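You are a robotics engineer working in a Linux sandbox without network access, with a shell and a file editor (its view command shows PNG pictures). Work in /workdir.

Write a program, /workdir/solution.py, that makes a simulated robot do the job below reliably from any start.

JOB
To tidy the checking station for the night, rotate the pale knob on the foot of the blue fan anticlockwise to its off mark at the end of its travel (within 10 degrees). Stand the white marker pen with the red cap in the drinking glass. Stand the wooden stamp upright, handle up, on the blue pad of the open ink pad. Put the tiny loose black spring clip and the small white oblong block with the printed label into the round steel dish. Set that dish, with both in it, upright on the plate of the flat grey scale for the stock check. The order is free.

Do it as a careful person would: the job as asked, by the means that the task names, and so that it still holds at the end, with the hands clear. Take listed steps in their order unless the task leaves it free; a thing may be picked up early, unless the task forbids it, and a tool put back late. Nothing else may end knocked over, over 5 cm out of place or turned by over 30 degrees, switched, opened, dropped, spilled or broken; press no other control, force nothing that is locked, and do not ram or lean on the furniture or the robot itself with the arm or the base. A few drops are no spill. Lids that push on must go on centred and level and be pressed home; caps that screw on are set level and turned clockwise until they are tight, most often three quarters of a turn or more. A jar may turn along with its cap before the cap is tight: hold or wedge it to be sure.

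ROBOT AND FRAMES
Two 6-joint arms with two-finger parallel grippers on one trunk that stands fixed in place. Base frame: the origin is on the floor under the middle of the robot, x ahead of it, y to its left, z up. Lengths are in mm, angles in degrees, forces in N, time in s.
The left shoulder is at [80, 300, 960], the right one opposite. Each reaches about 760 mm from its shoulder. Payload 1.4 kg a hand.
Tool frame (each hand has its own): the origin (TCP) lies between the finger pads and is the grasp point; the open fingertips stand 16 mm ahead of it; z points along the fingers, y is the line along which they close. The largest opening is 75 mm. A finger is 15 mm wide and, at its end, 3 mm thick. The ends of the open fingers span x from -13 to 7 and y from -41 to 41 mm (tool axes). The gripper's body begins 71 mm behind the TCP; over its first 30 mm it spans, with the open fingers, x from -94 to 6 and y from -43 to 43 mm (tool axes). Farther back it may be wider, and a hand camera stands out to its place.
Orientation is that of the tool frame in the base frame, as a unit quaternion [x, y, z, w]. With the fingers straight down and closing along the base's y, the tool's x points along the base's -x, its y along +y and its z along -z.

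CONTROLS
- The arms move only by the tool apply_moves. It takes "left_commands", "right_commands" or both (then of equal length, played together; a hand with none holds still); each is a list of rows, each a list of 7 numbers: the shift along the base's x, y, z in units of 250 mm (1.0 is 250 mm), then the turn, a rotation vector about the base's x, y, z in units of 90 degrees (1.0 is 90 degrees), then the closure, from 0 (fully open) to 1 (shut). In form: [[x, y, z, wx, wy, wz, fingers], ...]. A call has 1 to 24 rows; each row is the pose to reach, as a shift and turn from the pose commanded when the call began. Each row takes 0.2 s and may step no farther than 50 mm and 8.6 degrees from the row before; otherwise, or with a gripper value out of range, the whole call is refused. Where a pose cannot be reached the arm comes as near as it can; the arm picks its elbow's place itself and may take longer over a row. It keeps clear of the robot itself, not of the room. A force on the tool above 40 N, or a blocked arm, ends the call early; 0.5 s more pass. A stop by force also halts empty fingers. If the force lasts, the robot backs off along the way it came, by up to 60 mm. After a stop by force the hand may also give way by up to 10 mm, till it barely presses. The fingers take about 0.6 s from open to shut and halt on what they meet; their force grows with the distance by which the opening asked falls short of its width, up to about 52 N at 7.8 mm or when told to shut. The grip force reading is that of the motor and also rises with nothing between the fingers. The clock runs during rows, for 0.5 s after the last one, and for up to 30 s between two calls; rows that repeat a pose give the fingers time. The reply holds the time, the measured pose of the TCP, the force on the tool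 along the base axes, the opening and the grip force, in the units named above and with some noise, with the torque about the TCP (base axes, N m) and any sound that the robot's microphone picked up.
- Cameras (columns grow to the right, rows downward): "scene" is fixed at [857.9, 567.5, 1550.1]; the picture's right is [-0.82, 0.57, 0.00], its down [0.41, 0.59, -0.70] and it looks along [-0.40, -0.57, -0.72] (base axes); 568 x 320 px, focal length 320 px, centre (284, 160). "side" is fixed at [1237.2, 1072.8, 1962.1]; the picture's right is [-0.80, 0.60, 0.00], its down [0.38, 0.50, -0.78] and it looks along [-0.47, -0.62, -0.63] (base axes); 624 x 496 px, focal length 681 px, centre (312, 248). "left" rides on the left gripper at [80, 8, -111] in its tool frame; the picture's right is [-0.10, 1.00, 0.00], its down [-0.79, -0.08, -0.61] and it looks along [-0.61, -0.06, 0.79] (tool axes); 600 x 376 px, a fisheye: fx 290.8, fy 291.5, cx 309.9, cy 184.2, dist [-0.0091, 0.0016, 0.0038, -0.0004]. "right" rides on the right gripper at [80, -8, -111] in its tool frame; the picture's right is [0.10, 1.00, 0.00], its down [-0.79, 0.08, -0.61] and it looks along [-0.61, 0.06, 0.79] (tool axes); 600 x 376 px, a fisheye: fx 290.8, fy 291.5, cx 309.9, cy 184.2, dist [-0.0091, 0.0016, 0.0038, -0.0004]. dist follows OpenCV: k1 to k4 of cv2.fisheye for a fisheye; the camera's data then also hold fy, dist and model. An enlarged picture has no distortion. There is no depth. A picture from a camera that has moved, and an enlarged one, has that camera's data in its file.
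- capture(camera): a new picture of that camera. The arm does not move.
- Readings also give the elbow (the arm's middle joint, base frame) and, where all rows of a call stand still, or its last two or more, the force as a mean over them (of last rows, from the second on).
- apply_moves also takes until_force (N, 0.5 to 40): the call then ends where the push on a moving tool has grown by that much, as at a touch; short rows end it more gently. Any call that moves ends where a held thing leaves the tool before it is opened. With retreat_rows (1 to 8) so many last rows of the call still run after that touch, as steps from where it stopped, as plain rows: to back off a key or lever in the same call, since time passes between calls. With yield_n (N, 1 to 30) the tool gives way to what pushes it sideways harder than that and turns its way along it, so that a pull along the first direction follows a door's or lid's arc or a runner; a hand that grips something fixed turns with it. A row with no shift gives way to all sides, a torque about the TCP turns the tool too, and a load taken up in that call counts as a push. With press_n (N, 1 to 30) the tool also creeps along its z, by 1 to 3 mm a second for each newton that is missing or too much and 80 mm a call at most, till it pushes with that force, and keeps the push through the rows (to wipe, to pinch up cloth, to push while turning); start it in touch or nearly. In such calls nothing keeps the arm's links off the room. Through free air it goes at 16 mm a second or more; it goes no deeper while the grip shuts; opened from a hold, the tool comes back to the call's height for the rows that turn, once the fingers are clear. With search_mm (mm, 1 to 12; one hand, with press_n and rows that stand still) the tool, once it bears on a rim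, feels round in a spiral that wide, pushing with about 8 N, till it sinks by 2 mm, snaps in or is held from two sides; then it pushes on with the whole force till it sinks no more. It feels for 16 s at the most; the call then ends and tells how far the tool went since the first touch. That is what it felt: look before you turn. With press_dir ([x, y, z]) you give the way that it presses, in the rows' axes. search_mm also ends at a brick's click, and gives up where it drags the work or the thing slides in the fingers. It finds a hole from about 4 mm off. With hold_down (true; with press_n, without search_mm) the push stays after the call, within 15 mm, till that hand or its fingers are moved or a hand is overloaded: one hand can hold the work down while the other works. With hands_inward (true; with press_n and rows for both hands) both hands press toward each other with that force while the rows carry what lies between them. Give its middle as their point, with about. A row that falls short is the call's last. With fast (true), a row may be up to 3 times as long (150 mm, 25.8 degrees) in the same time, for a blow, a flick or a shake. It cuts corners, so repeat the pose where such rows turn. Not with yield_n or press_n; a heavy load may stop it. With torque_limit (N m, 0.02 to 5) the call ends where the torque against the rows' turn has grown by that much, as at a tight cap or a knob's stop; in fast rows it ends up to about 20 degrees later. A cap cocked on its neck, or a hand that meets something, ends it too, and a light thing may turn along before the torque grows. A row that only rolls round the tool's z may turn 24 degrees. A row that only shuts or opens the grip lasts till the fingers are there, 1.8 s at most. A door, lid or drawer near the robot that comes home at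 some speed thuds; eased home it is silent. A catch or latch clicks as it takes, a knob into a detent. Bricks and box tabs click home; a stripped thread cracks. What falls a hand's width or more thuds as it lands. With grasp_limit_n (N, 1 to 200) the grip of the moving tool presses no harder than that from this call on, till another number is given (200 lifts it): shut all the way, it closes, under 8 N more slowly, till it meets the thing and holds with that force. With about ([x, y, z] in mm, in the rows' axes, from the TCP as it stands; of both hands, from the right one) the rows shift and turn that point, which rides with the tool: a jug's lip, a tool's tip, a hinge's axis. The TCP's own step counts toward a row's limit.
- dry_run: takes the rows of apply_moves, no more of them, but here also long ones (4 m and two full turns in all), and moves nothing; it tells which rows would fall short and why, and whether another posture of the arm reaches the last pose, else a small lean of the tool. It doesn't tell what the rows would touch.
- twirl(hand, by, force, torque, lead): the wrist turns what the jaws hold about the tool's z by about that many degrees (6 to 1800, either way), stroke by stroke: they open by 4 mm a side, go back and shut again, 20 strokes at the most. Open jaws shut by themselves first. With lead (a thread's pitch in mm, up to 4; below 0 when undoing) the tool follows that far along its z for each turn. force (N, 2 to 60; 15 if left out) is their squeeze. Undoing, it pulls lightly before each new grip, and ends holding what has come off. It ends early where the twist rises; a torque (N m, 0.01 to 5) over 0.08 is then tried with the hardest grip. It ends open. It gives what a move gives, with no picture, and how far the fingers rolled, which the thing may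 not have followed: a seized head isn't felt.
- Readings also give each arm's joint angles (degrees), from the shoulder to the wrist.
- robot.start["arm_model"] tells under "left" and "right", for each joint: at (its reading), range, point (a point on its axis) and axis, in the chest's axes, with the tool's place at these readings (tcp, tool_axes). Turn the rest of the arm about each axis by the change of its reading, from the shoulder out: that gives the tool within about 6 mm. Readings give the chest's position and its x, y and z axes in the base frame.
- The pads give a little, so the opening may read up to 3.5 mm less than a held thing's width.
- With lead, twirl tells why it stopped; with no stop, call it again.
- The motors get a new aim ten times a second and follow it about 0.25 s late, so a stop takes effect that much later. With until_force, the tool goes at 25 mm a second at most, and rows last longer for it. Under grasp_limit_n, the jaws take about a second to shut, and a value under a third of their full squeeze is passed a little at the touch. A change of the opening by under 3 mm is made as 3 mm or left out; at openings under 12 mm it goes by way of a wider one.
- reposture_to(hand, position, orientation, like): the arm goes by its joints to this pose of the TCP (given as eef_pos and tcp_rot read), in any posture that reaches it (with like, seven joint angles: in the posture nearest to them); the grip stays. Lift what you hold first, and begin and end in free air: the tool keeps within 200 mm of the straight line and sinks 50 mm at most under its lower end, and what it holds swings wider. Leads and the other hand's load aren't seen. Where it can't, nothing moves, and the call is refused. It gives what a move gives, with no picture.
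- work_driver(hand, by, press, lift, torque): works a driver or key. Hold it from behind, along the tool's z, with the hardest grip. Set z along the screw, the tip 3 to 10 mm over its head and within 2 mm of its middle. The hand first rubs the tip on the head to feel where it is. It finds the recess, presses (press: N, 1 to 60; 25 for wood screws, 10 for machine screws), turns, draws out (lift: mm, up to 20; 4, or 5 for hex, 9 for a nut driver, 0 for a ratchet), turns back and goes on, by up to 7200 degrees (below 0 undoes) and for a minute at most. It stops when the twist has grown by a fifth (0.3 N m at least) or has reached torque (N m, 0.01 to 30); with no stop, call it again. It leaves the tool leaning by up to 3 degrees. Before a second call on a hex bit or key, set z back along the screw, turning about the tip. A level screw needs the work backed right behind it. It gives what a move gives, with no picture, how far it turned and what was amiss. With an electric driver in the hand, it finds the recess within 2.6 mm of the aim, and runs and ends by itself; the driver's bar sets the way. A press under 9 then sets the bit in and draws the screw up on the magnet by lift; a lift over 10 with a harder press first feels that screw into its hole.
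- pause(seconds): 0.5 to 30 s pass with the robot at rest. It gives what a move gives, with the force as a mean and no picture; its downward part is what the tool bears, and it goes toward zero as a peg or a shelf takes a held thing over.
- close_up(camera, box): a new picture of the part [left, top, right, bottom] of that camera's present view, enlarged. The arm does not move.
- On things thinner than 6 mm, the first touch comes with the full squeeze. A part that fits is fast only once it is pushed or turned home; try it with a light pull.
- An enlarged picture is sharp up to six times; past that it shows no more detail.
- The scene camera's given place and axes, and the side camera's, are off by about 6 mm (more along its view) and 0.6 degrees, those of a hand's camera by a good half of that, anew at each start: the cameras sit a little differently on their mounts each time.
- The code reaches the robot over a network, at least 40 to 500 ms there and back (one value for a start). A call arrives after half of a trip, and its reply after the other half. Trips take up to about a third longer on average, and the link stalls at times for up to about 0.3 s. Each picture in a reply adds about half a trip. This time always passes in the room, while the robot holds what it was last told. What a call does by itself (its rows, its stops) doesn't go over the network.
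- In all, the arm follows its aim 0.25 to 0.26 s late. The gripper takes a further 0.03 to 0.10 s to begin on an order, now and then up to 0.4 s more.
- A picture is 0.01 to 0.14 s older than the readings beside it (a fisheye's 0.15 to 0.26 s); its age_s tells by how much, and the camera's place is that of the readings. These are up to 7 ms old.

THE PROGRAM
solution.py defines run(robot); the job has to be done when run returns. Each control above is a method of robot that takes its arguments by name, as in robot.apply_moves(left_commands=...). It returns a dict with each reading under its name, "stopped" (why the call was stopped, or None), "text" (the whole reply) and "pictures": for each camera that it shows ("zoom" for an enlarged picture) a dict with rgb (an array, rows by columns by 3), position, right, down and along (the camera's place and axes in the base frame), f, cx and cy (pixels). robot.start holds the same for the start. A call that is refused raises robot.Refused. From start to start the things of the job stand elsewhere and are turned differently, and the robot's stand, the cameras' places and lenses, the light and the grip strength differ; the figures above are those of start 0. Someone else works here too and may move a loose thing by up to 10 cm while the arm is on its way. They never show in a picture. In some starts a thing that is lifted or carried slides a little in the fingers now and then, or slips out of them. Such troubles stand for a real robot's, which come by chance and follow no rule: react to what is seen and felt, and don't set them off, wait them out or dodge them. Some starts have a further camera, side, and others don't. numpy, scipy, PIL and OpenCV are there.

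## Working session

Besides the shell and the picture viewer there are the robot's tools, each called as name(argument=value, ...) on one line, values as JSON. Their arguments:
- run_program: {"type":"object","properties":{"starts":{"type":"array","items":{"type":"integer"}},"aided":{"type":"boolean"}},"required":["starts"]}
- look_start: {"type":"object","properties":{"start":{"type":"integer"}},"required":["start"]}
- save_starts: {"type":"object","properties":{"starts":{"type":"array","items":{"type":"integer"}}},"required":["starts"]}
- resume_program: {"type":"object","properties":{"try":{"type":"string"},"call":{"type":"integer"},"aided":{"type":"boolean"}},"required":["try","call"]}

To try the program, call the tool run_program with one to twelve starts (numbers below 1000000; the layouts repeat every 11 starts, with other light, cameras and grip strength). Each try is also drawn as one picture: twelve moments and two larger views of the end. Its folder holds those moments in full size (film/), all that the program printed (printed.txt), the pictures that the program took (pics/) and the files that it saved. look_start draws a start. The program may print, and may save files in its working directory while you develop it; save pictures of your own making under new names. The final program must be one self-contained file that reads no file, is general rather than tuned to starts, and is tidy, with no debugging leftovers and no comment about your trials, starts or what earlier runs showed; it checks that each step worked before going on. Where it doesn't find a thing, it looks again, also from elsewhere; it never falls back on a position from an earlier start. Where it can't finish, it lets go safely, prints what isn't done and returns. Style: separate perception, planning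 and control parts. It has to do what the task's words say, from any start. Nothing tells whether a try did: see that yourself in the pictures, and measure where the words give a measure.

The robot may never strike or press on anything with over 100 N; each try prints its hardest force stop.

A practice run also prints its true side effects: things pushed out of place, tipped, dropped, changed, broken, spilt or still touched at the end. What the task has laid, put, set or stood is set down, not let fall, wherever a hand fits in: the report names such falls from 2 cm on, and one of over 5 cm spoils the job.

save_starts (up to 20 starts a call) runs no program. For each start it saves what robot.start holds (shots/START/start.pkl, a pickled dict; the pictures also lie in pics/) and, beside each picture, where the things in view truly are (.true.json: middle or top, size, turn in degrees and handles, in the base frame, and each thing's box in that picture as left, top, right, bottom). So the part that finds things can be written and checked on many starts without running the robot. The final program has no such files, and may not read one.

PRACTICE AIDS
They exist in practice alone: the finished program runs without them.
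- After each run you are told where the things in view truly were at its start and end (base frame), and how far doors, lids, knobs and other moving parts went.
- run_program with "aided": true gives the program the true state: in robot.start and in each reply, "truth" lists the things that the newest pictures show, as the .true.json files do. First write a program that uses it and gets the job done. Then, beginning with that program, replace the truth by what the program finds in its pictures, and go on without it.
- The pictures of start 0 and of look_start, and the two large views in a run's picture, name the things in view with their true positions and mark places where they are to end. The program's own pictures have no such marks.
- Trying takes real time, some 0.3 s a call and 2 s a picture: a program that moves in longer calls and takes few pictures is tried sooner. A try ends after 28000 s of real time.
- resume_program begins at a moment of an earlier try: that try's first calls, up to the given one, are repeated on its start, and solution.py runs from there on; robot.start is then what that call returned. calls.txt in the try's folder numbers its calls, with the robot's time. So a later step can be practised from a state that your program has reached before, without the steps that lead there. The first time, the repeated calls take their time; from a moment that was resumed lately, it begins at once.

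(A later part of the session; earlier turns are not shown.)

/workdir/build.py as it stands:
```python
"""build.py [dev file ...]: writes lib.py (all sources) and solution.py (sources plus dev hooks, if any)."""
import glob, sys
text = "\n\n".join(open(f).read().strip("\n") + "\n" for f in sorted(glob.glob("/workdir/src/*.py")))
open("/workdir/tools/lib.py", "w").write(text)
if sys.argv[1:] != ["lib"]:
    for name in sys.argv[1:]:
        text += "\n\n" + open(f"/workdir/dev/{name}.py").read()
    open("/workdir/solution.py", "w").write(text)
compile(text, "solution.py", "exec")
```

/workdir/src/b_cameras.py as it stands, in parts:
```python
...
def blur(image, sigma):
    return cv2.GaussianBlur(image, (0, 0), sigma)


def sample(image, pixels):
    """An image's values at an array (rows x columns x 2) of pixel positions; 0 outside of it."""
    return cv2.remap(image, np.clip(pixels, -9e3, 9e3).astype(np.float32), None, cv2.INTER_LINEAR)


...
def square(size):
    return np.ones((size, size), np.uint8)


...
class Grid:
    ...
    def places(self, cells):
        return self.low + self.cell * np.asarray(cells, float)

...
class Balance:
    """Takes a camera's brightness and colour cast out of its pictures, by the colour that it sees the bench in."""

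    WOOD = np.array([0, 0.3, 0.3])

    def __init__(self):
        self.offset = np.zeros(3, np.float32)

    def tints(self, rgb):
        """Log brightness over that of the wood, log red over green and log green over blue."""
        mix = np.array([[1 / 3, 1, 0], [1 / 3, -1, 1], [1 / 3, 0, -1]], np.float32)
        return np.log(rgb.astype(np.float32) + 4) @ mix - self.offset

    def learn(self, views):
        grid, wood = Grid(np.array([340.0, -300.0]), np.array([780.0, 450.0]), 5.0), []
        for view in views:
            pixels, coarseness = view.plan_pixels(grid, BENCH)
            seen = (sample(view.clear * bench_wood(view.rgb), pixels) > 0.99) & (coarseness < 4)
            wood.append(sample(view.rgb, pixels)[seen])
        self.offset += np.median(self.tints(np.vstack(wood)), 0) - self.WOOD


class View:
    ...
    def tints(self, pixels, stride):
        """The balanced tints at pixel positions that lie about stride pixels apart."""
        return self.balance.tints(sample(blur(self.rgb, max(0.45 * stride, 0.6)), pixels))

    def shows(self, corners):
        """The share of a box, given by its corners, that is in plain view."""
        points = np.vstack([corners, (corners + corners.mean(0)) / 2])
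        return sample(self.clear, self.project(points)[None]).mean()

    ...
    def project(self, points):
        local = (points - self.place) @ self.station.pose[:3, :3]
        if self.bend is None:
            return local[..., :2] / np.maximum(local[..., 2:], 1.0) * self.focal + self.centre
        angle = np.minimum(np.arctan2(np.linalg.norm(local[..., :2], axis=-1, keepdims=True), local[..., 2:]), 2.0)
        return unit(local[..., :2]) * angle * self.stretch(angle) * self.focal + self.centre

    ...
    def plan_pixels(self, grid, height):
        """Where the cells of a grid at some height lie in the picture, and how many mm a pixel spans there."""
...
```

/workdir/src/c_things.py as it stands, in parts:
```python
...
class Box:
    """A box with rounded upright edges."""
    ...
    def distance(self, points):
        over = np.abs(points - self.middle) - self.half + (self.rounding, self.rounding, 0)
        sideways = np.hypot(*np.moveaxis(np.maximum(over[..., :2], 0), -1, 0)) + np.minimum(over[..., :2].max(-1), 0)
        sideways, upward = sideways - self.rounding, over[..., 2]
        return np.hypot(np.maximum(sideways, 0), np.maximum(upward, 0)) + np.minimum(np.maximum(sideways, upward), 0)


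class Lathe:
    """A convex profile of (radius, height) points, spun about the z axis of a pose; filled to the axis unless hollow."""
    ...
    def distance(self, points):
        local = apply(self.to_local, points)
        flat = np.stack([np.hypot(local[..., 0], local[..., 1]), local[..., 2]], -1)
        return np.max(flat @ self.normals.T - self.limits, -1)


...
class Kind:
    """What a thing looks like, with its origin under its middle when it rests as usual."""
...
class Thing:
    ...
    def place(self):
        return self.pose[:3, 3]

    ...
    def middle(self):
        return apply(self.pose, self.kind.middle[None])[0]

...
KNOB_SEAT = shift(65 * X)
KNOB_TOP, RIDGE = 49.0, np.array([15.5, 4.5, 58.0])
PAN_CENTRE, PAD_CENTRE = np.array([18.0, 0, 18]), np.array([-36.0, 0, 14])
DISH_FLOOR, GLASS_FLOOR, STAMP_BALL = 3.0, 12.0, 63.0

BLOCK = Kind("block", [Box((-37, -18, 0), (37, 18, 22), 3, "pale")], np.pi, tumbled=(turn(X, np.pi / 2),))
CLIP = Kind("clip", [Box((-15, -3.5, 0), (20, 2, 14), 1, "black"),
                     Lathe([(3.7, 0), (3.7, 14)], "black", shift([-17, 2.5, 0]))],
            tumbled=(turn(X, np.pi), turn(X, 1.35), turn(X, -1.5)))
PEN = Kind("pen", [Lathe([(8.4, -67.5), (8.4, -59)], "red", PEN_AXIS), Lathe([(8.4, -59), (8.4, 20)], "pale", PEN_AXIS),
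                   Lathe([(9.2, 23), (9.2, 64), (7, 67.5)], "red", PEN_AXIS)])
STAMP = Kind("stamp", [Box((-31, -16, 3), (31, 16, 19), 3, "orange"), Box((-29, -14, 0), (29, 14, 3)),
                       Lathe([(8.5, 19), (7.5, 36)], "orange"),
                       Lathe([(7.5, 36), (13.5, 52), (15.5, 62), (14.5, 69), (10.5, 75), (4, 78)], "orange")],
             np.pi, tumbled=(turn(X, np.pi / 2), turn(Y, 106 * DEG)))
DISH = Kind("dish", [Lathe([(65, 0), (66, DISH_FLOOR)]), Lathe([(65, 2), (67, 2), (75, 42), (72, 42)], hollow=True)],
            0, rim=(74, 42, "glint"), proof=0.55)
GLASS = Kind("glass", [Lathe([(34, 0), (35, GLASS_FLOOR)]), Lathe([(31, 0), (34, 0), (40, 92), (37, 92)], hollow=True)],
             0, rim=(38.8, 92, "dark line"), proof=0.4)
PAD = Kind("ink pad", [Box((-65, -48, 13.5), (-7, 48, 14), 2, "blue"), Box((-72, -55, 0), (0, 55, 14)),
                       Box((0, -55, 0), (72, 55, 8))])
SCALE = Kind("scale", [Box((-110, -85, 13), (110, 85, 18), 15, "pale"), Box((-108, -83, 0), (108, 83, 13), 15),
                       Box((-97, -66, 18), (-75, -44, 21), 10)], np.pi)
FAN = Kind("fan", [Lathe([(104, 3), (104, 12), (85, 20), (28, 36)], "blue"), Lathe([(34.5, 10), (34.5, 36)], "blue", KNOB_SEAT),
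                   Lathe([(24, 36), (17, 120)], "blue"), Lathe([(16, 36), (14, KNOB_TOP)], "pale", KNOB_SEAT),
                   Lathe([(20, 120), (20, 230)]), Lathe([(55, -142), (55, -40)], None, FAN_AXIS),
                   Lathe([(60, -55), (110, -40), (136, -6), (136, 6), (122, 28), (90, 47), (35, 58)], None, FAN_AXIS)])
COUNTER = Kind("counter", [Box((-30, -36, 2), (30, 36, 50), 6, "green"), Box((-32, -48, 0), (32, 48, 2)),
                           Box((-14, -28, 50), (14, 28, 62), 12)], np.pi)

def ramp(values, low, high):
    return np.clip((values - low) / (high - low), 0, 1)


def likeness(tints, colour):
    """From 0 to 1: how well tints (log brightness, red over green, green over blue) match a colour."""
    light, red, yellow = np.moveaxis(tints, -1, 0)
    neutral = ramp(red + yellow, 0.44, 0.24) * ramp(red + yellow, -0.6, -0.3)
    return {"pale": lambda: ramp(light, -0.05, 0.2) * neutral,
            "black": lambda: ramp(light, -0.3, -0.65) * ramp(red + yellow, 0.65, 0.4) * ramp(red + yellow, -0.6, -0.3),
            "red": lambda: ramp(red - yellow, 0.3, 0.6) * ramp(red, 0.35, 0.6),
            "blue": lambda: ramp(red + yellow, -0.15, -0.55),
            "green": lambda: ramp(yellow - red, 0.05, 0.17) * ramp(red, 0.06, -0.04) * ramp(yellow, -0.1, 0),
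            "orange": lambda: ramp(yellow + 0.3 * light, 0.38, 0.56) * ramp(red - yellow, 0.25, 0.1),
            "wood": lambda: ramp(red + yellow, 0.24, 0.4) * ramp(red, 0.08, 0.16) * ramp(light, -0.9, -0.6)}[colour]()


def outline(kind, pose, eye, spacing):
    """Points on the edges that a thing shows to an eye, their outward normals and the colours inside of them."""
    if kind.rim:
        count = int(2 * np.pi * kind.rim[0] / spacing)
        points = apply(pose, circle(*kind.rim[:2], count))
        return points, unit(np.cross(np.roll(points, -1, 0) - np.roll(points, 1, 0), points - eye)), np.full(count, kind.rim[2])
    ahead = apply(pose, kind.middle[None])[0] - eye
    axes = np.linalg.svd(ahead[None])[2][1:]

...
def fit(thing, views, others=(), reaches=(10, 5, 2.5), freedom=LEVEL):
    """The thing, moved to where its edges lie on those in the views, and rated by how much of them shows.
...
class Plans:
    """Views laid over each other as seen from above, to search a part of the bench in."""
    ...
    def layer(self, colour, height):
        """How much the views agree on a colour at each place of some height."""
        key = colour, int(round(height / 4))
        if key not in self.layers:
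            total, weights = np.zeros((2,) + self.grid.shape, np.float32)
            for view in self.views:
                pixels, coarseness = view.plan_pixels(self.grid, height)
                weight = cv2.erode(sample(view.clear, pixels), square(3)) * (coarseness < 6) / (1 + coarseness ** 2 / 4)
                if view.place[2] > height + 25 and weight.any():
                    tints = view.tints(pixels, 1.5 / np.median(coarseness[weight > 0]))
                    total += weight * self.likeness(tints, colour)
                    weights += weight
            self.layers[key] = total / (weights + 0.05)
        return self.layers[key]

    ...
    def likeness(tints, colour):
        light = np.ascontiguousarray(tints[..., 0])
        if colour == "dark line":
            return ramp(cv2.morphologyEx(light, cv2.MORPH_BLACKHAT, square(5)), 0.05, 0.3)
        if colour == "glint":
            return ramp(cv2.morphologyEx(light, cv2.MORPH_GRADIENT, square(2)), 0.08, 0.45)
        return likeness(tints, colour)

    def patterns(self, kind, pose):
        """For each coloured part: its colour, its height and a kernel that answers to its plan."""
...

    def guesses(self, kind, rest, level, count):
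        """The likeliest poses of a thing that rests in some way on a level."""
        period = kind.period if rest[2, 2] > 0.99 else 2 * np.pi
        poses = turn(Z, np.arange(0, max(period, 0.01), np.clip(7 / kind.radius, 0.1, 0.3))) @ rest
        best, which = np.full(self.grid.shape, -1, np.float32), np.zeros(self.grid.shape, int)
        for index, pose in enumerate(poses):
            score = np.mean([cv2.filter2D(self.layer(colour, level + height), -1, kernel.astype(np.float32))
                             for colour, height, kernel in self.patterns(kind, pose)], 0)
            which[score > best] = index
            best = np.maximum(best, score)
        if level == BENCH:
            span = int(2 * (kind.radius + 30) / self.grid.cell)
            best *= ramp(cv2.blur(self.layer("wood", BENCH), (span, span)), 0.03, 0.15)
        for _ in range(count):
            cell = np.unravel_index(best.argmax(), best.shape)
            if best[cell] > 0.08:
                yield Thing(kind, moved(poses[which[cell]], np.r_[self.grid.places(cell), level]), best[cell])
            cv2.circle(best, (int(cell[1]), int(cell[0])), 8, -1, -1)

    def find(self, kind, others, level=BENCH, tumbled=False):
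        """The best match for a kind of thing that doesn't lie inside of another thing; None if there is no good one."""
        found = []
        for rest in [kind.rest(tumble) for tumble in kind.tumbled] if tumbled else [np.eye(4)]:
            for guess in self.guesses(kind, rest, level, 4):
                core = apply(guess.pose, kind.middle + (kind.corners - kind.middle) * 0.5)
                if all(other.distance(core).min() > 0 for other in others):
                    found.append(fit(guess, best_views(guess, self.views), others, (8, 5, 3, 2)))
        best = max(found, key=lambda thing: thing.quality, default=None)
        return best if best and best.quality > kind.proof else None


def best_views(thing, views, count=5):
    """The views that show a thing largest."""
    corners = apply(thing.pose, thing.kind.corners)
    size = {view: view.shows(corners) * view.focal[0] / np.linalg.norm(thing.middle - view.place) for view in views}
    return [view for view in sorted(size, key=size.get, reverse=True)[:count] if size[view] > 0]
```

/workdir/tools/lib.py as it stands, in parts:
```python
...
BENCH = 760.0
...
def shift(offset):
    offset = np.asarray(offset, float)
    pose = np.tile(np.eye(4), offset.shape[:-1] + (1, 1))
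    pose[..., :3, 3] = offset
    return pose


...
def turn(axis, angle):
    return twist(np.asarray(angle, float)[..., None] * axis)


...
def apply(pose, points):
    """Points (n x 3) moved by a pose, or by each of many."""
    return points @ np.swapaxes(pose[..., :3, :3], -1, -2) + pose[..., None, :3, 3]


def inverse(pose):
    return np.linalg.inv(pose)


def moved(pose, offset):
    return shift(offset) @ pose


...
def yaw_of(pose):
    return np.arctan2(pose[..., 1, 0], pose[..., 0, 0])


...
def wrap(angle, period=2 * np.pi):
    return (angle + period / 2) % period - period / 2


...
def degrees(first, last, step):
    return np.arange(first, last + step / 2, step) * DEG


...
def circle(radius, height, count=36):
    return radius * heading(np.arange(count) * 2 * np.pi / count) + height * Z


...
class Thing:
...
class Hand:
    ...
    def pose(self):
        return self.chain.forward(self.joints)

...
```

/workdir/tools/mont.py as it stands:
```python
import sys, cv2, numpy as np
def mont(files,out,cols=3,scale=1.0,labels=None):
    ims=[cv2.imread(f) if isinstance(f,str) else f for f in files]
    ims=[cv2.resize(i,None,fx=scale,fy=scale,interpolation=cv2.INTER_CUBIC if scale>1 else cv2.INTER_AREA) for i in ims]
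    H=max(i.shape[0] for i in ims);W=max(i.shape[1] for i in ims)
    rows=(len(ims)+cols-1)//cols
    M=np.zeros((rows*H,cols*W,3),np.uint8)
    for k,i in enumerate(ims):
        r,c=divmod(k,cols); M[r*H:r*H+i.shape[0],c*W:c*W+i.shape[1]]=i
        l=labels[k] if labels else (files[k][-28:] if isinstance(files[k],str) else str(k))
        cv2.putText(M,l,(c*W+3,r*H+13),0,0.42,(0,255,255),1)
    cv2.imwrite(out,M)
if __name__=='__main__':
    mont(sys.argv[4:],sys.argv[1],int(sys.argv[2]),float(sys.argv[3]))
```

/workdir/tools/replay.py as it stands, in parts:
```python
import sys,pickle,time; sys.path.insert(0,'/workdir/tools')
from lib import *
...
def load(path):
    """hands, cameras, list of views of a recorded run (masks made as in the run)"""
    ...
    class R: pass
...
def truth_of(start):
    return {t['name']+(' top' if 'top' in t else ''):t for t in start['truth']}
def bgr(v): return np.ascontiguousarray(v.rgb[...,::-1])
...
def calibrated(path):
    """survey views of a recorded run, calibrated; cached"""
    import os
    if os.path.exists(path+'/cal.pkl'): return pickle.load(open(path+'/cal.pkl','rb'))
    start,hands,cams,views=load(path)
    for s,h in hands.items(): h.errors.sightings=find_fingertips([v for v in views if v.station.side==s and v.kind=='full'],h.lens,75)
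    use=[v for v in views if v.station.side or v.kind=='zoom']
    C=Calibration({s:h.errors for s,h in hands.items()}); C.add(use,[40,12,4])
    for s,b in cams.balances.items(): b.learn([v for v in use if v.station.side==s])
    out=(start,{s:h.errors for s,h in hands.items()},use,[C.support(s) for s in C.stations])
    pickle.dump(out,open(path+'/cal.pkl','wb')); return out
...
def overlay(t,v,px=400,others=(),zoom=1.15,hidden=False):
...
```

```bash
cd /workdir; python - <<'E'
s=open('src/b_cameras.py').read()
s=s.replace("WOOD = np.array([0, 0.3, 0.3])","WOOD = np.array([0, 0.21, 0.2])")
open('src/b_cameras.py','w').write(s)
s=open('src/c_things.py').read()
old=s[s.index("    light, red, yellow = np.moveaxis"):s.index("def outline(")]
new='''    light, red, yellow = np.moveaxis(tints, -1, 0)
    warmth, green = red + yellow, yellow - red
    neutral = ramp(warmth, 0.28, 0.13) * ramp(warmth, -0.5, -0.25)
    return {"pale": lambda: neutral * ramp(light, 0.1, 0.35),
            "grey": lambda: neutral,
            "green": lambda: neutral * ramp(green, 0.05, 0.12),
            "black": lambda: ramp(light, -0.45, -0.85) * ramp(np.abs(warmth), 0.7, 0.5),
            "red": lambda: ramp(green, -0.25, -0.5) * ramp(red, 0.3, 0.5),
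            "blue": lambda: ramp(warmth, -0.25, -0.55),
            "orange": lambda: ramp(warmth + green + light / 4, 0.52, 0.72) * ramp(green, -0.1, 0),
            "wood": lambda: ramp(warmth, 0.12, 0.25) * ramp(green, 0.12, 0.06) * ramp(light, -0.9, -0.6)}[colour]()


'''
s=s.replace(old,new)
open('src/c_things.py','w').write(s)
s=open('tools/replay.py').read()
s=s.replace("    if os.path.exists(path+'/cal.pkl'): return pickle.load(open(path+'/cal.pkl','rb'))","""    if os.path.exists(path+'/cal.pkl'):
        out=pickle.load(open(path+'/cal.pkl','rb'))
        for b in {v.balance for v in out[2]}: b.learn([v for v in out[2] if v.balance is b])
        return out""")
s+='''
def ortho(views,pose,z,half,px=400,n=3):
    """best views laid flat in a thing's frame (x down, y right), with a 10 mm dot grid"""
    g=np.linspace(-half,half,px); P=apply(pose,(g[:,None,None]*X+g[None,:,None]*Y+z*Z).reshape(-1,3)).reshape(px,px,3)
    c=P[px//2,px//2]; vs=sorted(views,key=lambda v:-sample(v.clear,v.project(P[::20,::20])).mean()**3*v.focal[0]/np.linalg.norm(c-v.place))[:n]
    im=np.mean([cv2.remap(bgr(v),v.project(P).astype(np.float32),None,cv2.INTER_CUBIC) for v in vs],0).astype(np.uint8)
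    for a in range(-int(half//10)*10,int(half),10):
        for b in range(-int(half//10)*10,int(half),10):
            cv2.circle(im,(int((b+half)/2/half*(px-1)*16),int((a+half)/2/half*(px-1)*16)),10,(0,0,255) if a%50==0 or b%50==0 else (0,255,255),-1,cv2.LINE_AA,4)
    return im
'''
open('tools/replay.py','w').write(s)
E
python build.py lib; cat > /tmp/f4.py <<'E'
import sys; sys.path.insert(0,'/workdir/tools')
from replay import *
start,errors,use,sup=calibrated(f'runs/007_start104'); pl=Plans(use,(260,-540),(900,560)); ims=[]
for k,zs,half in ((SCALE,[18],120),(PAD,[14,5],85),(COUNTER,[50,1],60),(DISH,[3,9],85),(FAN,[36],125)):
    k.proof=0; t=pl.find(k,[]); print(k.name,t.quality,np.degrees(yaw_of(t.pose)))
    ims+=[ortho(use,t.pose,z,half,400,3) for z in zs]
mont(ims,'v/a.png',4,1)
E
python /tmp/f4.py
```

```text
scale 0.9666218341789279 1.8821771946888062
ink pad 0.5817562830571787 -158.78733915083444
counter 0.6665904129024727 2.0783430078981397
dish 0.8861086685143927 7.123691372384831e-13
fan 0.7037961315848845 127.44378237456556
```

View /workdir/v/a.png

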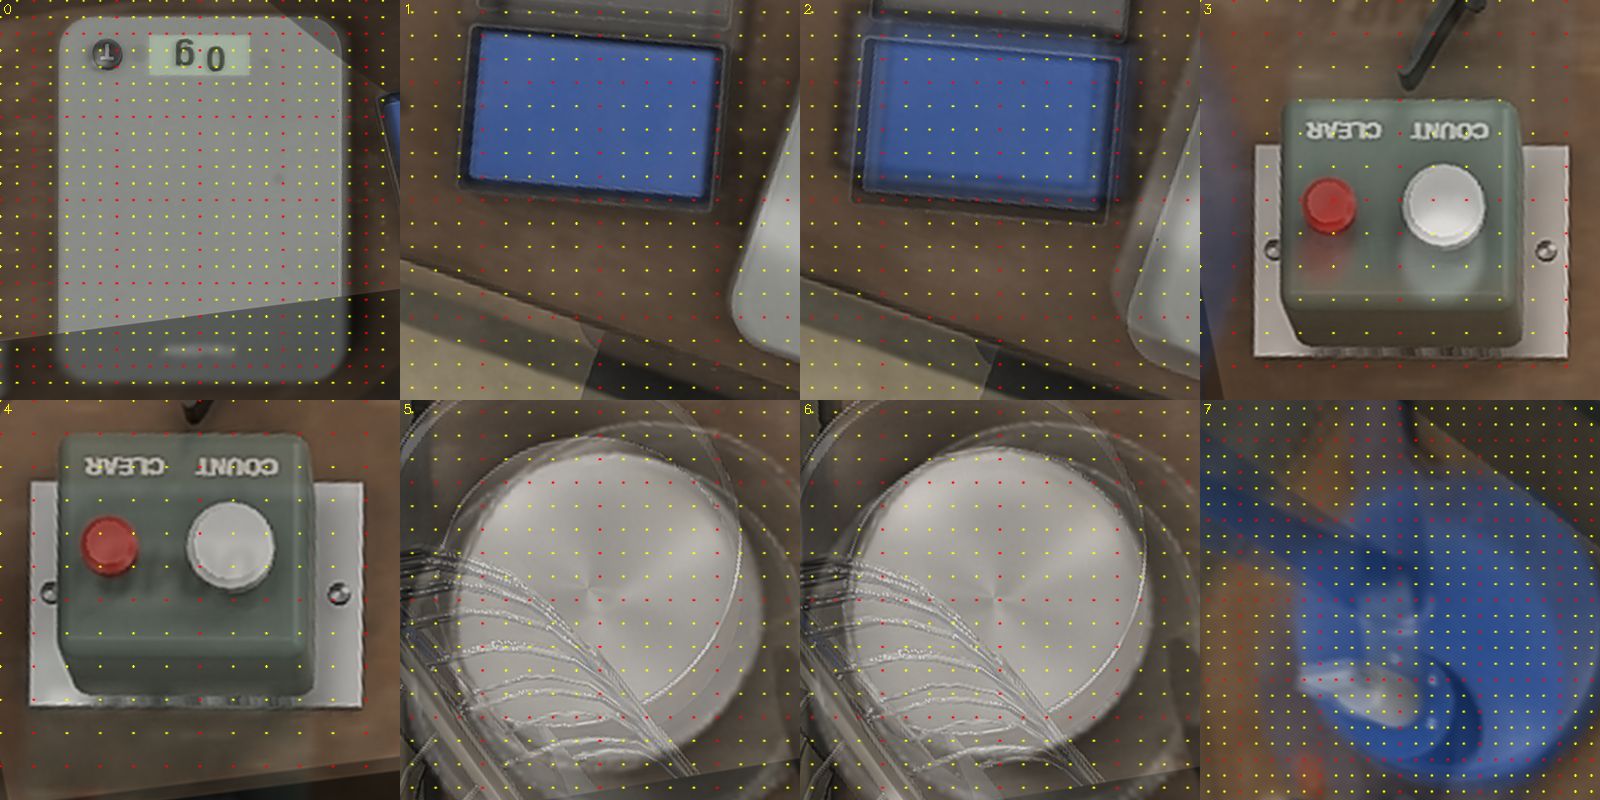

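```bash
cd /workdir; python - <<'E'
s=open('src/c_things.py').read()
def rep(a,b):
    global s
    assert a in s,a
    s=s.replace(a,b)
rep("PAN_CENTRE, PAD_CENTRE = np.array([18.0, 0, 18]), np.array([-36.0, 0, 14])","PAN_CENTRE, PAD_CENTRE = np.array([18.0, 0, 18]), np.array([0, 0, 14.0])")
rep("DISH_FLOOR, GLASS_FLOOR, STAMP_BALL = 3.0,","DISH_FLOOR, GLASS_FLOOR, STAMP_BALL = 8.0,")
rep(s[s.index('PAD = Kind("ink pad"'):s.index('FAN = Kind')],'''PAD = Kind("ink pad", [Box((-31.5, -50.5, 13.5), (31.5, 50.5, 14), 1, "blue"), Box((-36, -55, 0), (36, 55, 15)),
                       Box((38, -54, 0), (108, 54, 6), 1, "grey")])
SCALE = Kind("scale", [Box((-110, -85, 13), (110, 85, 18), 15, "pale"), Box((-108, -83, 0), (108, 83, 13), 15),
                       Box((-99, -30, 18), (-75, 30, 18.2), 1, "green"), Box((-97, -66, 18), (-75, -44, 21), 10)])
''')
rep("[Lathe([(65, 0), (66, DISH_FLOOR)]), Lathe([(65, 2), (67, 2), (75, 42), (72, 42)], hollow=True)]","[Lathe([(60, 0), (66, DISH_FLOOR)]), Lathe([(64, 8), (66, 8), (75, 42), (72, 42)], hollow=True)]")
rep("Box((-30, -36, 2), (30, 36, 50), 6,","Box((-29, -35, 2), (29, 35, 50), 6,")
rep("Box((-31, -16, 3), (31, 16, 19), 3,","Box((-31, -15.5, 4), (31, 15.5, 19), 3,")
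rep("Box((-29, -14, 0), (29, 14, 3))","Box((-29, -14, 0), (29, 14, 4))")
rep("    def guesses(self, kind, rest, level, count):","    def guesses(self, kind, rest, level, others, count):")
rep("""        for _ in range(count):
            cell""","""        cells = np.argwhere(best > 0.08)
        middles = np.insert(self.grid.places(cells), 2, level + min(kind.middle[2], 4), 1)
        for other in others:
            best[tuple(cells[other.distance(middles) < 2].T)] = 0
        for _ in range(count):
            cell""")
rep("""            for guess in self.guesses(kind, rest, level, 4):
                core = apply(guess.pose, kind.middle + (kind.corners - kind.middle) * 0.5)
                if all(other.distance(core).min() > 0 for other in others):
                    found.append(fit(guess, best_views(guess, self.views), others, (8, 5, 3, 2)))
""","""            for guess in self.guesses(kind, rest, level, others, 4):
                found.append(fit(guess, best_views(guess, self.views), others, (8, 5, 3, 2)))
""")
rep("that doesn't lie inside of another thing; None","where no other thing is; None")
open('src/c_things.py','w').write(s)
E
python build.py lib; cat >> tools/replay.py <<'E'
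NAMES={'scale':'check scale','dish':'steel parts dish','ink pad':'ink pad top','glass':'tumbler','block':'LED driver','pen':'marker pen','stamp':'rubber stamp','clip':'spare clip','fan':'desk fan speed dial'}
def compare(found,T):
    """misses against the truth after the best common shift and turn"""
    A,B,N=[],[],[]
    for t in found:
        if t.kind.name in NAMES:
            e=T[NAMES[t.kind.name]]; B.append(e.get('centre',e.get('top'))[:2]); N.append(t)
            A.append((t.pose@KNOB_SEAT)[:2,3] if t.kind is FAN else t.place[:2])
    A,B=np.array(A),np.array(B); M=cv2.estimateAffinePartial2D(A,B,ransacReprojThreshold=4)[0]
    ang=np.arctan2(M[1,0],M[0,0]); R=turn(Z,ang)[:2,:2]; d=A@R.T-B; d-=np.median(d,0); out=[]
    for t,m in zip(N,d):
        e=T[NAMES[t.kind.name]]; y=np.degrees(yaw_of(t.pose)+ang)
        if t.kind is PAD: u=np.subtract(T['ink pad']['centre'],e['top']); y=wrap(y-np.degrees(np.arctan2(u[1],u[0])),360)
        elif t.kind is FAN: y-=125
        elif t.kind in (PEN,BLOCK,STAMP): y=wrap(y-e['yaw'],180)
        out.append(f"{t.kind.name} {m[0]:.1f},{m[1]:.1f}"+(f" {y:.0f}d" if t.kind.period else '')+f" q{t.quality:.2f}")
    return '; '.join(out)
E
cat > /tmp/f5.py <<'E'
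import sys; sys.path.insert(0,'/workdir/tools')
from replay import *
for n in sys.argv[1:]:
    start,errors,use,sup=calibrated(f'runs/007_start{n}'); t0=time.time()
    pl=Plans(use,(260,-540),(900,560)); found=[]; miss=[]
    for k in (FAN,SCALE,DISH,PAD,COUNTER,GLASS,BLOCK,PEN,STAMP,CLIP):
        t=pl.find(k,found)
        if t is None: miss.append((k.name,[(g.place[:2].tolist(),round(float(g.quality),2),round(float(fit(g,best_views(g,use),found).quality),2)) for g in pl.guesses(k,np.eye(4),BENCH,found,2)]))
        else: found.append(t)
    print(n,round(time.time()-t0),compare(found,truth_of(start)),'counter',[round(float(t.quality),2) for t in found if t.kind is COUNTER],miss or '')
    pickle.dump([(t.kind.name,t.pose) for t in found],open(f'/tmp/found{n}.pkl','wb'))
E
export OMP_NUM_THREADS=1; (python /tmp/f5.py 100 101 102 103 104 105 > /tmp/o1 &  python /tmp/f5.py 106 107 108 109 110 > /tmp/o2; wait); cat /tmp/o1 /tmp/o2
```

```text
100 13 fan -2.5,0.3 1d q0.76; scale 0.5,0.8 0d q0.86; dish 0.5,1.8 q0.82; ink pad -0.4,-0.3 1d q0.83; glass 1.0,-0.3 q0.73; block -0.1,0.9 -0d q0.71; pen 0.1,-1.3 -0d q0.88; stamp -1.9,-0.5 -0d q0.78 counter [0.65] [('clip', [([868.0, -274.0], 0.6, 0.36), ([640.0, -6.0], 0.52, 0.41)])]
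101 12 fan -3.5,0.0 1d q0.77; scale 3.1,1.6 -0d q0.65; dish 1.4,2.3 q0.87; ink pad 0.5,-3.3 -1d q0.79; glass -1.3,-2.9 q0.77; block -0.3,1.9 -1d q0.84; pen 0.4,-4.9 -0d q0.84; stamp 0.0,-4.2 -5d q0.73; clip -304.5,574.8 -83d q0.61 counter [0.55] 
102 13 fan -2.3,0.0 1d q0.80; scale -0.2,-1.3 0d q0.90; dish 0.2,0.8 q0.85; ink pad -0.1,-0.2 1d q0.78; glass 0.5,0.5 q0.78; block 0.0,-0.6 -0d q0.79; pen 0.0,0.7 0d q0.86; stamp -1.5,0.1 3d q0.86; clip 270.3,-314.5 101d q0.79 counter [0.67] 
103 14 fan -2.0,0.2 0d q0.79; scale 0.3,-1.4 -0d q0.84; dish 0.6,1.3 q0.86; ink pad -0.3,-0.4 1d q0.82; glass 0.2,0.1 q0.77; block -0.2,0.3 0d q0.72; pen 0.5,-0.1 0d q0.87; stamp -0.5,-0.3 -3d q0.81 counter [0.55] [('clip', [([660.0, -4.0], 0.6, 0.43), ([884.0, -268.0], 0.51, 0.42)])]
104 13 fan -0.5,-0.2 1d q0.70; scale 0.3,-0.5 0d q0.90; dish -0.7,-0.9 q0.88; ink pad 0.2,0.2 -0d q0.82; glass 1.3,0.5 q0.71; block 0.8,-1.6 -0d q0.82; pen -0.2,0.4 0d q0.88; stamp -1.2,1.6 -1d q0.79 counter [0.7] [('clip', [([656.0, 18.0], 0.52, 0.46), ([898.0, -240.0], 0.49, 0.2)])]
105 13 fan -0.2,0.2 -0d q0.83; scale 1.6,-0.5 -0d q0.82; dish 0.5,0.7 q0.85; ink pad 0.1,-0.2 -1d q0.82; glass -0.6,-0.5 q0.60; block -0.3,0.5 -0d q0.67; pen 2.2,0.9 -0d q0.78; stamp -0.1,-0.8 -2d q0.79 counter [] [('counter', [([642.0, -172.0], 0.48, 0.29), ([660.0, -168.0], 0.46, 0.5)]), ('clip', [([850.0, -468.0], 0.66, 0.35), ([832.0, -444.0], 0.65, 0.37)])]
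106 14 fan -1.8,-0.1 1d q0.76; scale 1.1,0.2 0d q0.87; dish -0.3,0.0 q0.88; ink pad -0.1,0.2 0d q0.86; glass 0.9,-0.0 q0.78; block 0.9,0.2 0d q0.71; pen -1.5,-0.6 -1d q0.83; stamp 0.1,-0.2 -5d q0.68 counter [0.56] [('clip', [([886.0, -270.0], 0.57, 0.41), ([598.0, 50.0], 0.57, 0.42)])]
107 14 fan -0.9,0.9 -1d q0.80; scale 0.8,-1.3 -0d q0.80; dish -1.1,0.3 q0.85; ink pad 0.1,-0.3 -2d q0.85; glass -0.1,0.3 q0.84; block 0.4,1.0 -0d q0.75; pen 1.1,-0.3 -0d q0.77; stamp -0.3,-0.5 5d q0.74 counter [] [('counter', [([658.0, 4.0], 0.44, 0.25), ([798.0, -350.0], 0.4, 0.08)]), ('clip', [([834.0, -288.0], 0.65, 0.47), ([596.0, -12.0], 0.61, 0.47)])]
108 15 fan -1.4,0.5 0d q0.73; scale 1.2,-0.7 0d q0.87; dish -0.2,0.7 q0.89; ink pad -0.1,-0.1 -0d q0.79; glass 0.5,0.0 q0.82; block 0.1,-0.0 -0d q0.82; pen 0.5,-1.7 0d q0.89; stamp -0.1,0.0 -6d q0.68 counter [0.62] [('clip', [([650.0, 16.0], 0.55, 0.42), ([794.0, -332.0], 0.48, 0.37)])]
109 14 fan -2.9,0.5 1d q0.79; scale 1.5,1.4 0d q0.75; dish 1.4,1.6 q0.85; ink pad -0.3,-0.7 0d q0.86; glass -0.0,-0.5 q0.74; block 0.0,1.3 -0d q0.78; pen 1.6,-0.9 0d q0.83; stamp -0.8,-1.5 4d q0.82 counter [0.63] [('clip', [([816.0, -220.0], 0.57, 0.37), ([838.0, -234.0], 0.57, 0.42)])]
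110 13 fan -2.7,0.6 1d q0.76; scale 1.2,1.3 -0d q0.75; dish 0.5,1.7 q0.86; ink pad -0.1,-0.8 -1d q0.78; glass 0.1,-0.7 q0.75; block -0.1,1.8 -0d q0.81; pen 0.5,-0.6 -0d q0.96; stamp -1.0,-2.2 4d q0.78 counter [0.57] [('clip', [([666.0, 34.0], 0.62, 0.41), ([652.0, 42.0], 0.5, 0.37)])]
```

```bash
cd /workdir; cat > /tmp/f6.py <<'E'
import sys; sys.path.insert(0,'/workdir/tools')
from replay import *
KINDS={k.name:k for k in (FAN,SCALE,DISH,PAD,COUNTER,GLASS,BLOCK,PEN,STAMP,CLIP)}
ims=[]
for n,kinds in ((103,[CLIP]),(107,[CLIP,COUNTER]),(105,[COUNTER]),(106,[STAMP,CLIP])):
    start,errors,use,sup=calibrated(f'runs/007_start{n}'); F=[Thing(KINDS[k],p) for k,p in pickle.load(open(f'/tmp/found{n}.pkl','rb'))]
    sc=[t for t in F if t.kind is SCALE][0]
    for k in kinds:
        c=apply(sc.pose,np.array([[167,50,0] if k is CLIP else [239,44,0]]))[0] if k is not STAMP else [t for t in F if t.kind is STAMP][0].place
        k.proof=0; O=[t for t in F if t.kind is not k]; t=Plans(use,c[:2]-90,c[:2]+90).find(k,O)
        print(n,k.name,t.quality,(inverse(sc.pose)@t.pose)[:2,3],np.degrees(yaw_of(inverse(sc.pose)@t.pose)))
        ims+=[overlay(t,v,260,O) for v in t.views[:5]]
mont(ims,'v/a.png',5,1)
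E
python /tmp/f6.py
```

```text
103 clip 0.43457090179929525 [183.08  42.41] -9.851890588818378
107 clip 0.48621108801340795 [163.99  49.67] 140.9310403691136
107 counter 0.2202115371371882 [241.25  60.84] 71.3873443779273
105 counter 0.4976315225792215 [234.66  41.92] -0.7139965295613103
106 stamp 0.651952719589775 [ -4.07 382.46] 55.860542081718265
106 clip 0.42736347838088 [113.26 -24.3 ] -90.09753780840359
```

View /workdir/v/a.png

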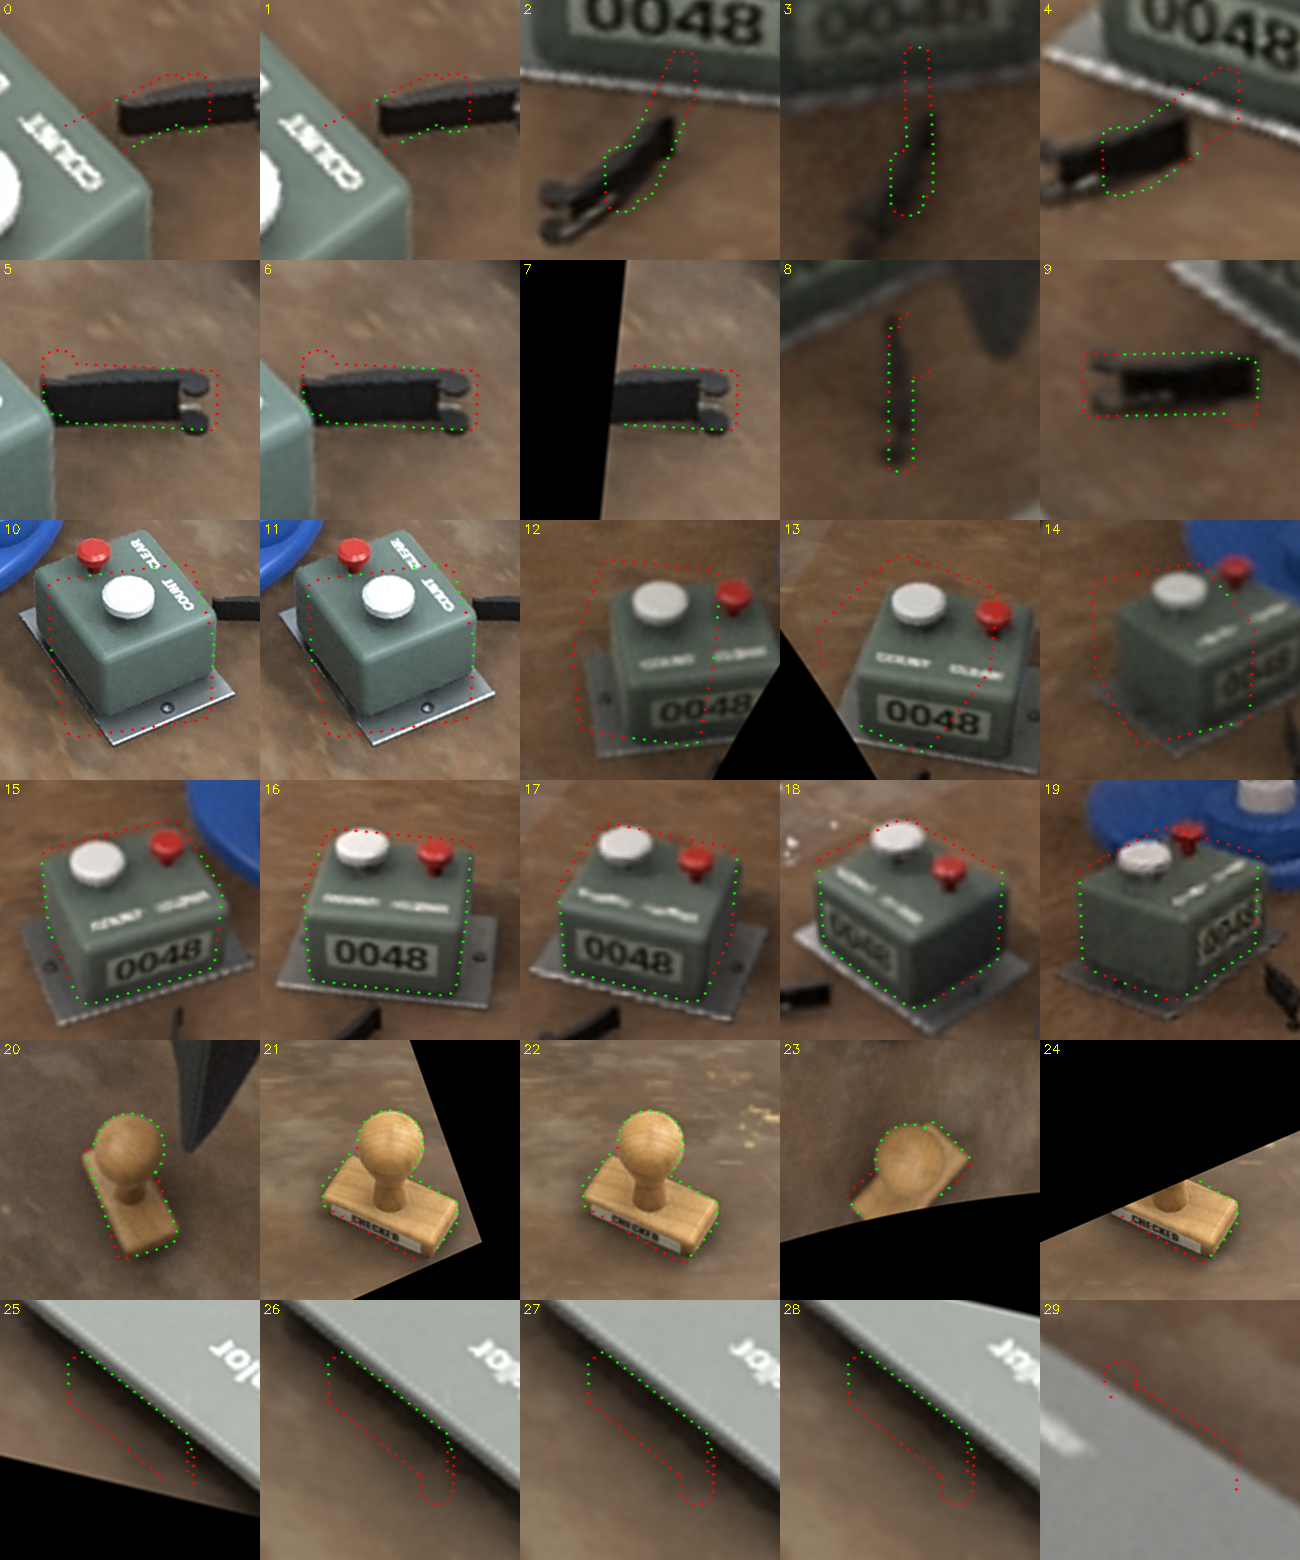

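```bash
cd /workdir; python - <<'E'
s=open('src/c_things.py').read()
def rep(a,b):
    global s
    assert a in s,a
    s=s.replace(a,b)
rep(s[s.index('CLIP = Kind'):s.index('PEN = Kind')],'''CLIP = Kind("clip", [Box((-12, -3, 1.5), (6, 1, 12.5), 0.5, "black"), Box((5, -2, 1.5), (19, 1, 12.5), 0.5, "black"),
                     *(Lathe([(3.7, low), (3.7, low + 2.5)], "black", shift([-15, 2, 0])) for low in (0, 11.5))],
            tumbled=(turn(X, np.pi), turn(X, 1.45), turn(X, -1.45)))
''')
rep(s[s.index('COUNTER = Kind'):s.index('def ramp')],'''COUNTER = Kind("counter", [Box((-29, -35, 2), (29, 35, 44), 6, "green"), Box((-32, -48, 0), (32, 48, 2)),
                           Lathe([(12, 55), (12, 61)], "pale", shift([2, 11, 0])),
                           Lathe([(7.5, 54), (7.5, 59)], "red", shift([2, -21, 0])), Box((-12, -30, 44), (16, 25, 56), 12)],
               proof=0.4)


''')
rep("Box((-31, -15.5, 4), (31, 15.5, 19), 3,","Box((-31, -15, 5), (31, 15, 19), 3,")
rep("Box((-29, -14, 0), (29, 14, 4))","Box((-30, -15, 0), (30, 15, 5))")
rep(s[s.index("            total, weights = np.zeros((2,)"):s.index("        return self.layers[key]")],'''            stations = {}
            for view in self.views:
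                pixels, coarseness = view.plan_pixels(self.grid, height)
                weight = cv2.erode(sample(view.clear, pixels), square(3)) * (coarseness < 6) / (1 + coarseness ** 2 / 4)
                if view.place[2] > height + 25 and weight.any():
                    match = self.likeness(view.tints(pixels, 1.5 / np.median(coarseness[weight > 0])), colour)
                    known = stations.get(view.station, 0 * weight[None])
                    stations[view.station] = np.where(weight > known[0], [weight, weight * np.log(match + 0.15)], known)
            weights, total = np.sum([*stations.values(), np.zeros((2, *self.grid.shape), np.float32)], 0)
            self.layers[key] = (np.exp(total / (weights + 1e-6)) - 0.15) * weights / (weights + 0.05)
''')
rep(s[s.index("        best, which = np.full"):s.index("    def find(self")],'''        scores = np.array([np.mean([cv2.filter2D(self.layer(colour, level + height), -1, kernel.astype(np.float32))
                                    for colour, height, kernel in self.patterns(kind, pose)], 0) for pose in poses])
        if level == BENCH:
            span = int(2 * (kind.radius + 30) / self.grid.cell)
            scores *= ramp(cv2.blur(self.layer("wood", BENCH), (span, span)), 0.03, 0.15)
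        cells = np.argwhere(scores.max(0) > 0.06)
        middles = np.insert(self.grid.places(cells), 2, level + min(kind.middle[2], 4), 1)
        for other in others:
            scores[(slice(None), *cells[other.distance(middles) < 4].T)] = 0
        for _ in range(count):
            index, row, column = np.unravel_index(scores.argmax(), scores.shape)
            if scores[index, row, column] > 0.06:
                yield Thing(kind, moved(poses[index], np.r_[self.grid.places((row, column)), level]), scores[index, row, column])
            alike = np.abs(wrap(yaws - yaws[index], max(period, 0.01))) < 0.6
            scores[alike, max(row - 6, 0):row + 7, max(column - 6, 0):column + 7] = 0

''')
rep("        poses = turn(Z, np.arange(0, max(period, 0.01), np.clip(7 / kind.radius, 0.1, 0.3))) @ rest","        yaws = np.arange(0, max(period, 0.01), np.clip(7 / kind.radius, 0.1, 0.26))\n        poses = turn(Z, yaws) @ rest")
rep("""            for guess in self.guesses(kind, rest, level, others, 4):
                found.append(fit(guess, best_views(guess, self.views), others, (8, 5, 3, 2)))
""","""            for guess in self.guesses(kind, rest, level, others, 12):
                if len(found) < 3 or max(thing.quality for thing in found) < 0.72:
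                    found.append(fit(guess, best_views(guess, self.views), others, (8, 5, 3, 2)))
""")
rep(s[s.index("def best_views"):],'''def best_views(thing, views, count=5):
    """The views that show a thing largest, one from each station."""
    corners = apply(thing.pose, thing.kind.corners)
    size = {view: view.shows(corners) ** 2 * view.focal[0] / np.linalg.norm(thing.middle - view.place) for view in views}
    best = {view.station: view for view in sorted(size, key=size.get) if size[view] > 0}
    return sorted(best.values(), key=size.get, reverse=True)[:count]
''')
open('src/c_things.py','w').write(s)
E
python build.py lib; export OMP_NUM_THREADS=1; (python /tmp/f5.py 100 101 102 103 104 105 > /tmp/o1 &  python /tmp/f5.py 106 107 108 109 110 > /tmp/o2; wait); cat /tmp/o1 /tmp/o2 | sed 's/; ink pad.*; stamp/ stamp/'
```

```text
100 18 fan -0.1,1.2 -1d q0.77; scale 0.4,0.6 0d q0.87; dish -0.6,0.9 q0.82 stamp -0.1,-0.6 -4d q0.72; clip 238.4,-270.8 147d q0.64 counter [0.69] 
101 17 fan -3.1,2.6 1d q0.76; scale 3.4,-0.2 -1d q0.67; dish 1.3,5.1 q0.86 stamp 0.0,-1.8 -3d q0.68; clip -303.0,580.4 -82d q0.58 counter [0.71] 
102 16 fan -0.2,1.2 -1d q0.80; scale -0.1,-0.7 0d q0.90; dish -0.7,0.5 q0.82 stamp -1.1,0.0 0d q0.82; clip 269.0,-308.3 107d q0.76 counter [0.69] 
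103 17 fan -0.8,1.1 0d q0.78; scale 0.9,-1.0 0d q0.87; dish -0.5,0.4 q0.82 stamp -0.6,-0.0 -1d q0.76; clip 0.0,-1.9 -31d q0.54 counter [0.7] 
104 17 fan 0.9,0.7 -1d q0.73; scale 0.0,-0.6 0d q0.89; dish -1.5,-1.3 q0.81 stamp -1.0,1.5 1d q0.82; clip -306.4,-12.8 -82d q0.51 counter [0.71] 
105 17 fan 0.3,0.6 -1d q0.83; scale 1.5,-0.9 -0d q0.79; dish 0.0,1.0 q0.84 stamp 0.2,-0.1 -1d q0.81; clip -199.5,-137.5 179d q0.58 counter [0.75] 
106 17 fan -1.4,0.4 1d q0.74; scale 0.8,0.2 0d q0.89; dish -0.8,-0.3 q0.84 stamp 0.0,0.1 -1d q0.78; clip 1.2,-0.9 -33d q0.62 counter [0.68] 
107 17 fan -0.8,1.1 -0d q0.79; scale 0.8,-0.5 0d q0.84; dish -0.9,-0.2 q0.83 stamp -0.6,-0.8 -1d q0.79; clip 1.1,0.0 -31d q0.69 counter [0.69] 
108 17 fan -0.5,1.2 -0d q0.75; scale 1.2,0.0 1d q0.85; dish -0.6,0.4 q0.85 stamp 0.0,-0.2 -1d q0.77; clip -304.0,21.1 90d q0.52 counter [0.71] 
109 17 fan -1.0,2.1 -1d q0.78; scale 1.3,2.3 0d q0.76; dish 0.9,2.2 q0.85 stamp -0.7,-0.9 2d q0.78; clip 277.4,-348.7 176d q0.68 counter [0.68] 
110 18 fan -1.5,1.9 0d q0.76; scale 1.4,2.1 0d q0.81; dish 0.2,2.2 q0.83 stamp -0.7,-1.3 3d q0.75; clip -0.0,-0.1 -35d q0.57 counter [0.68] 
```

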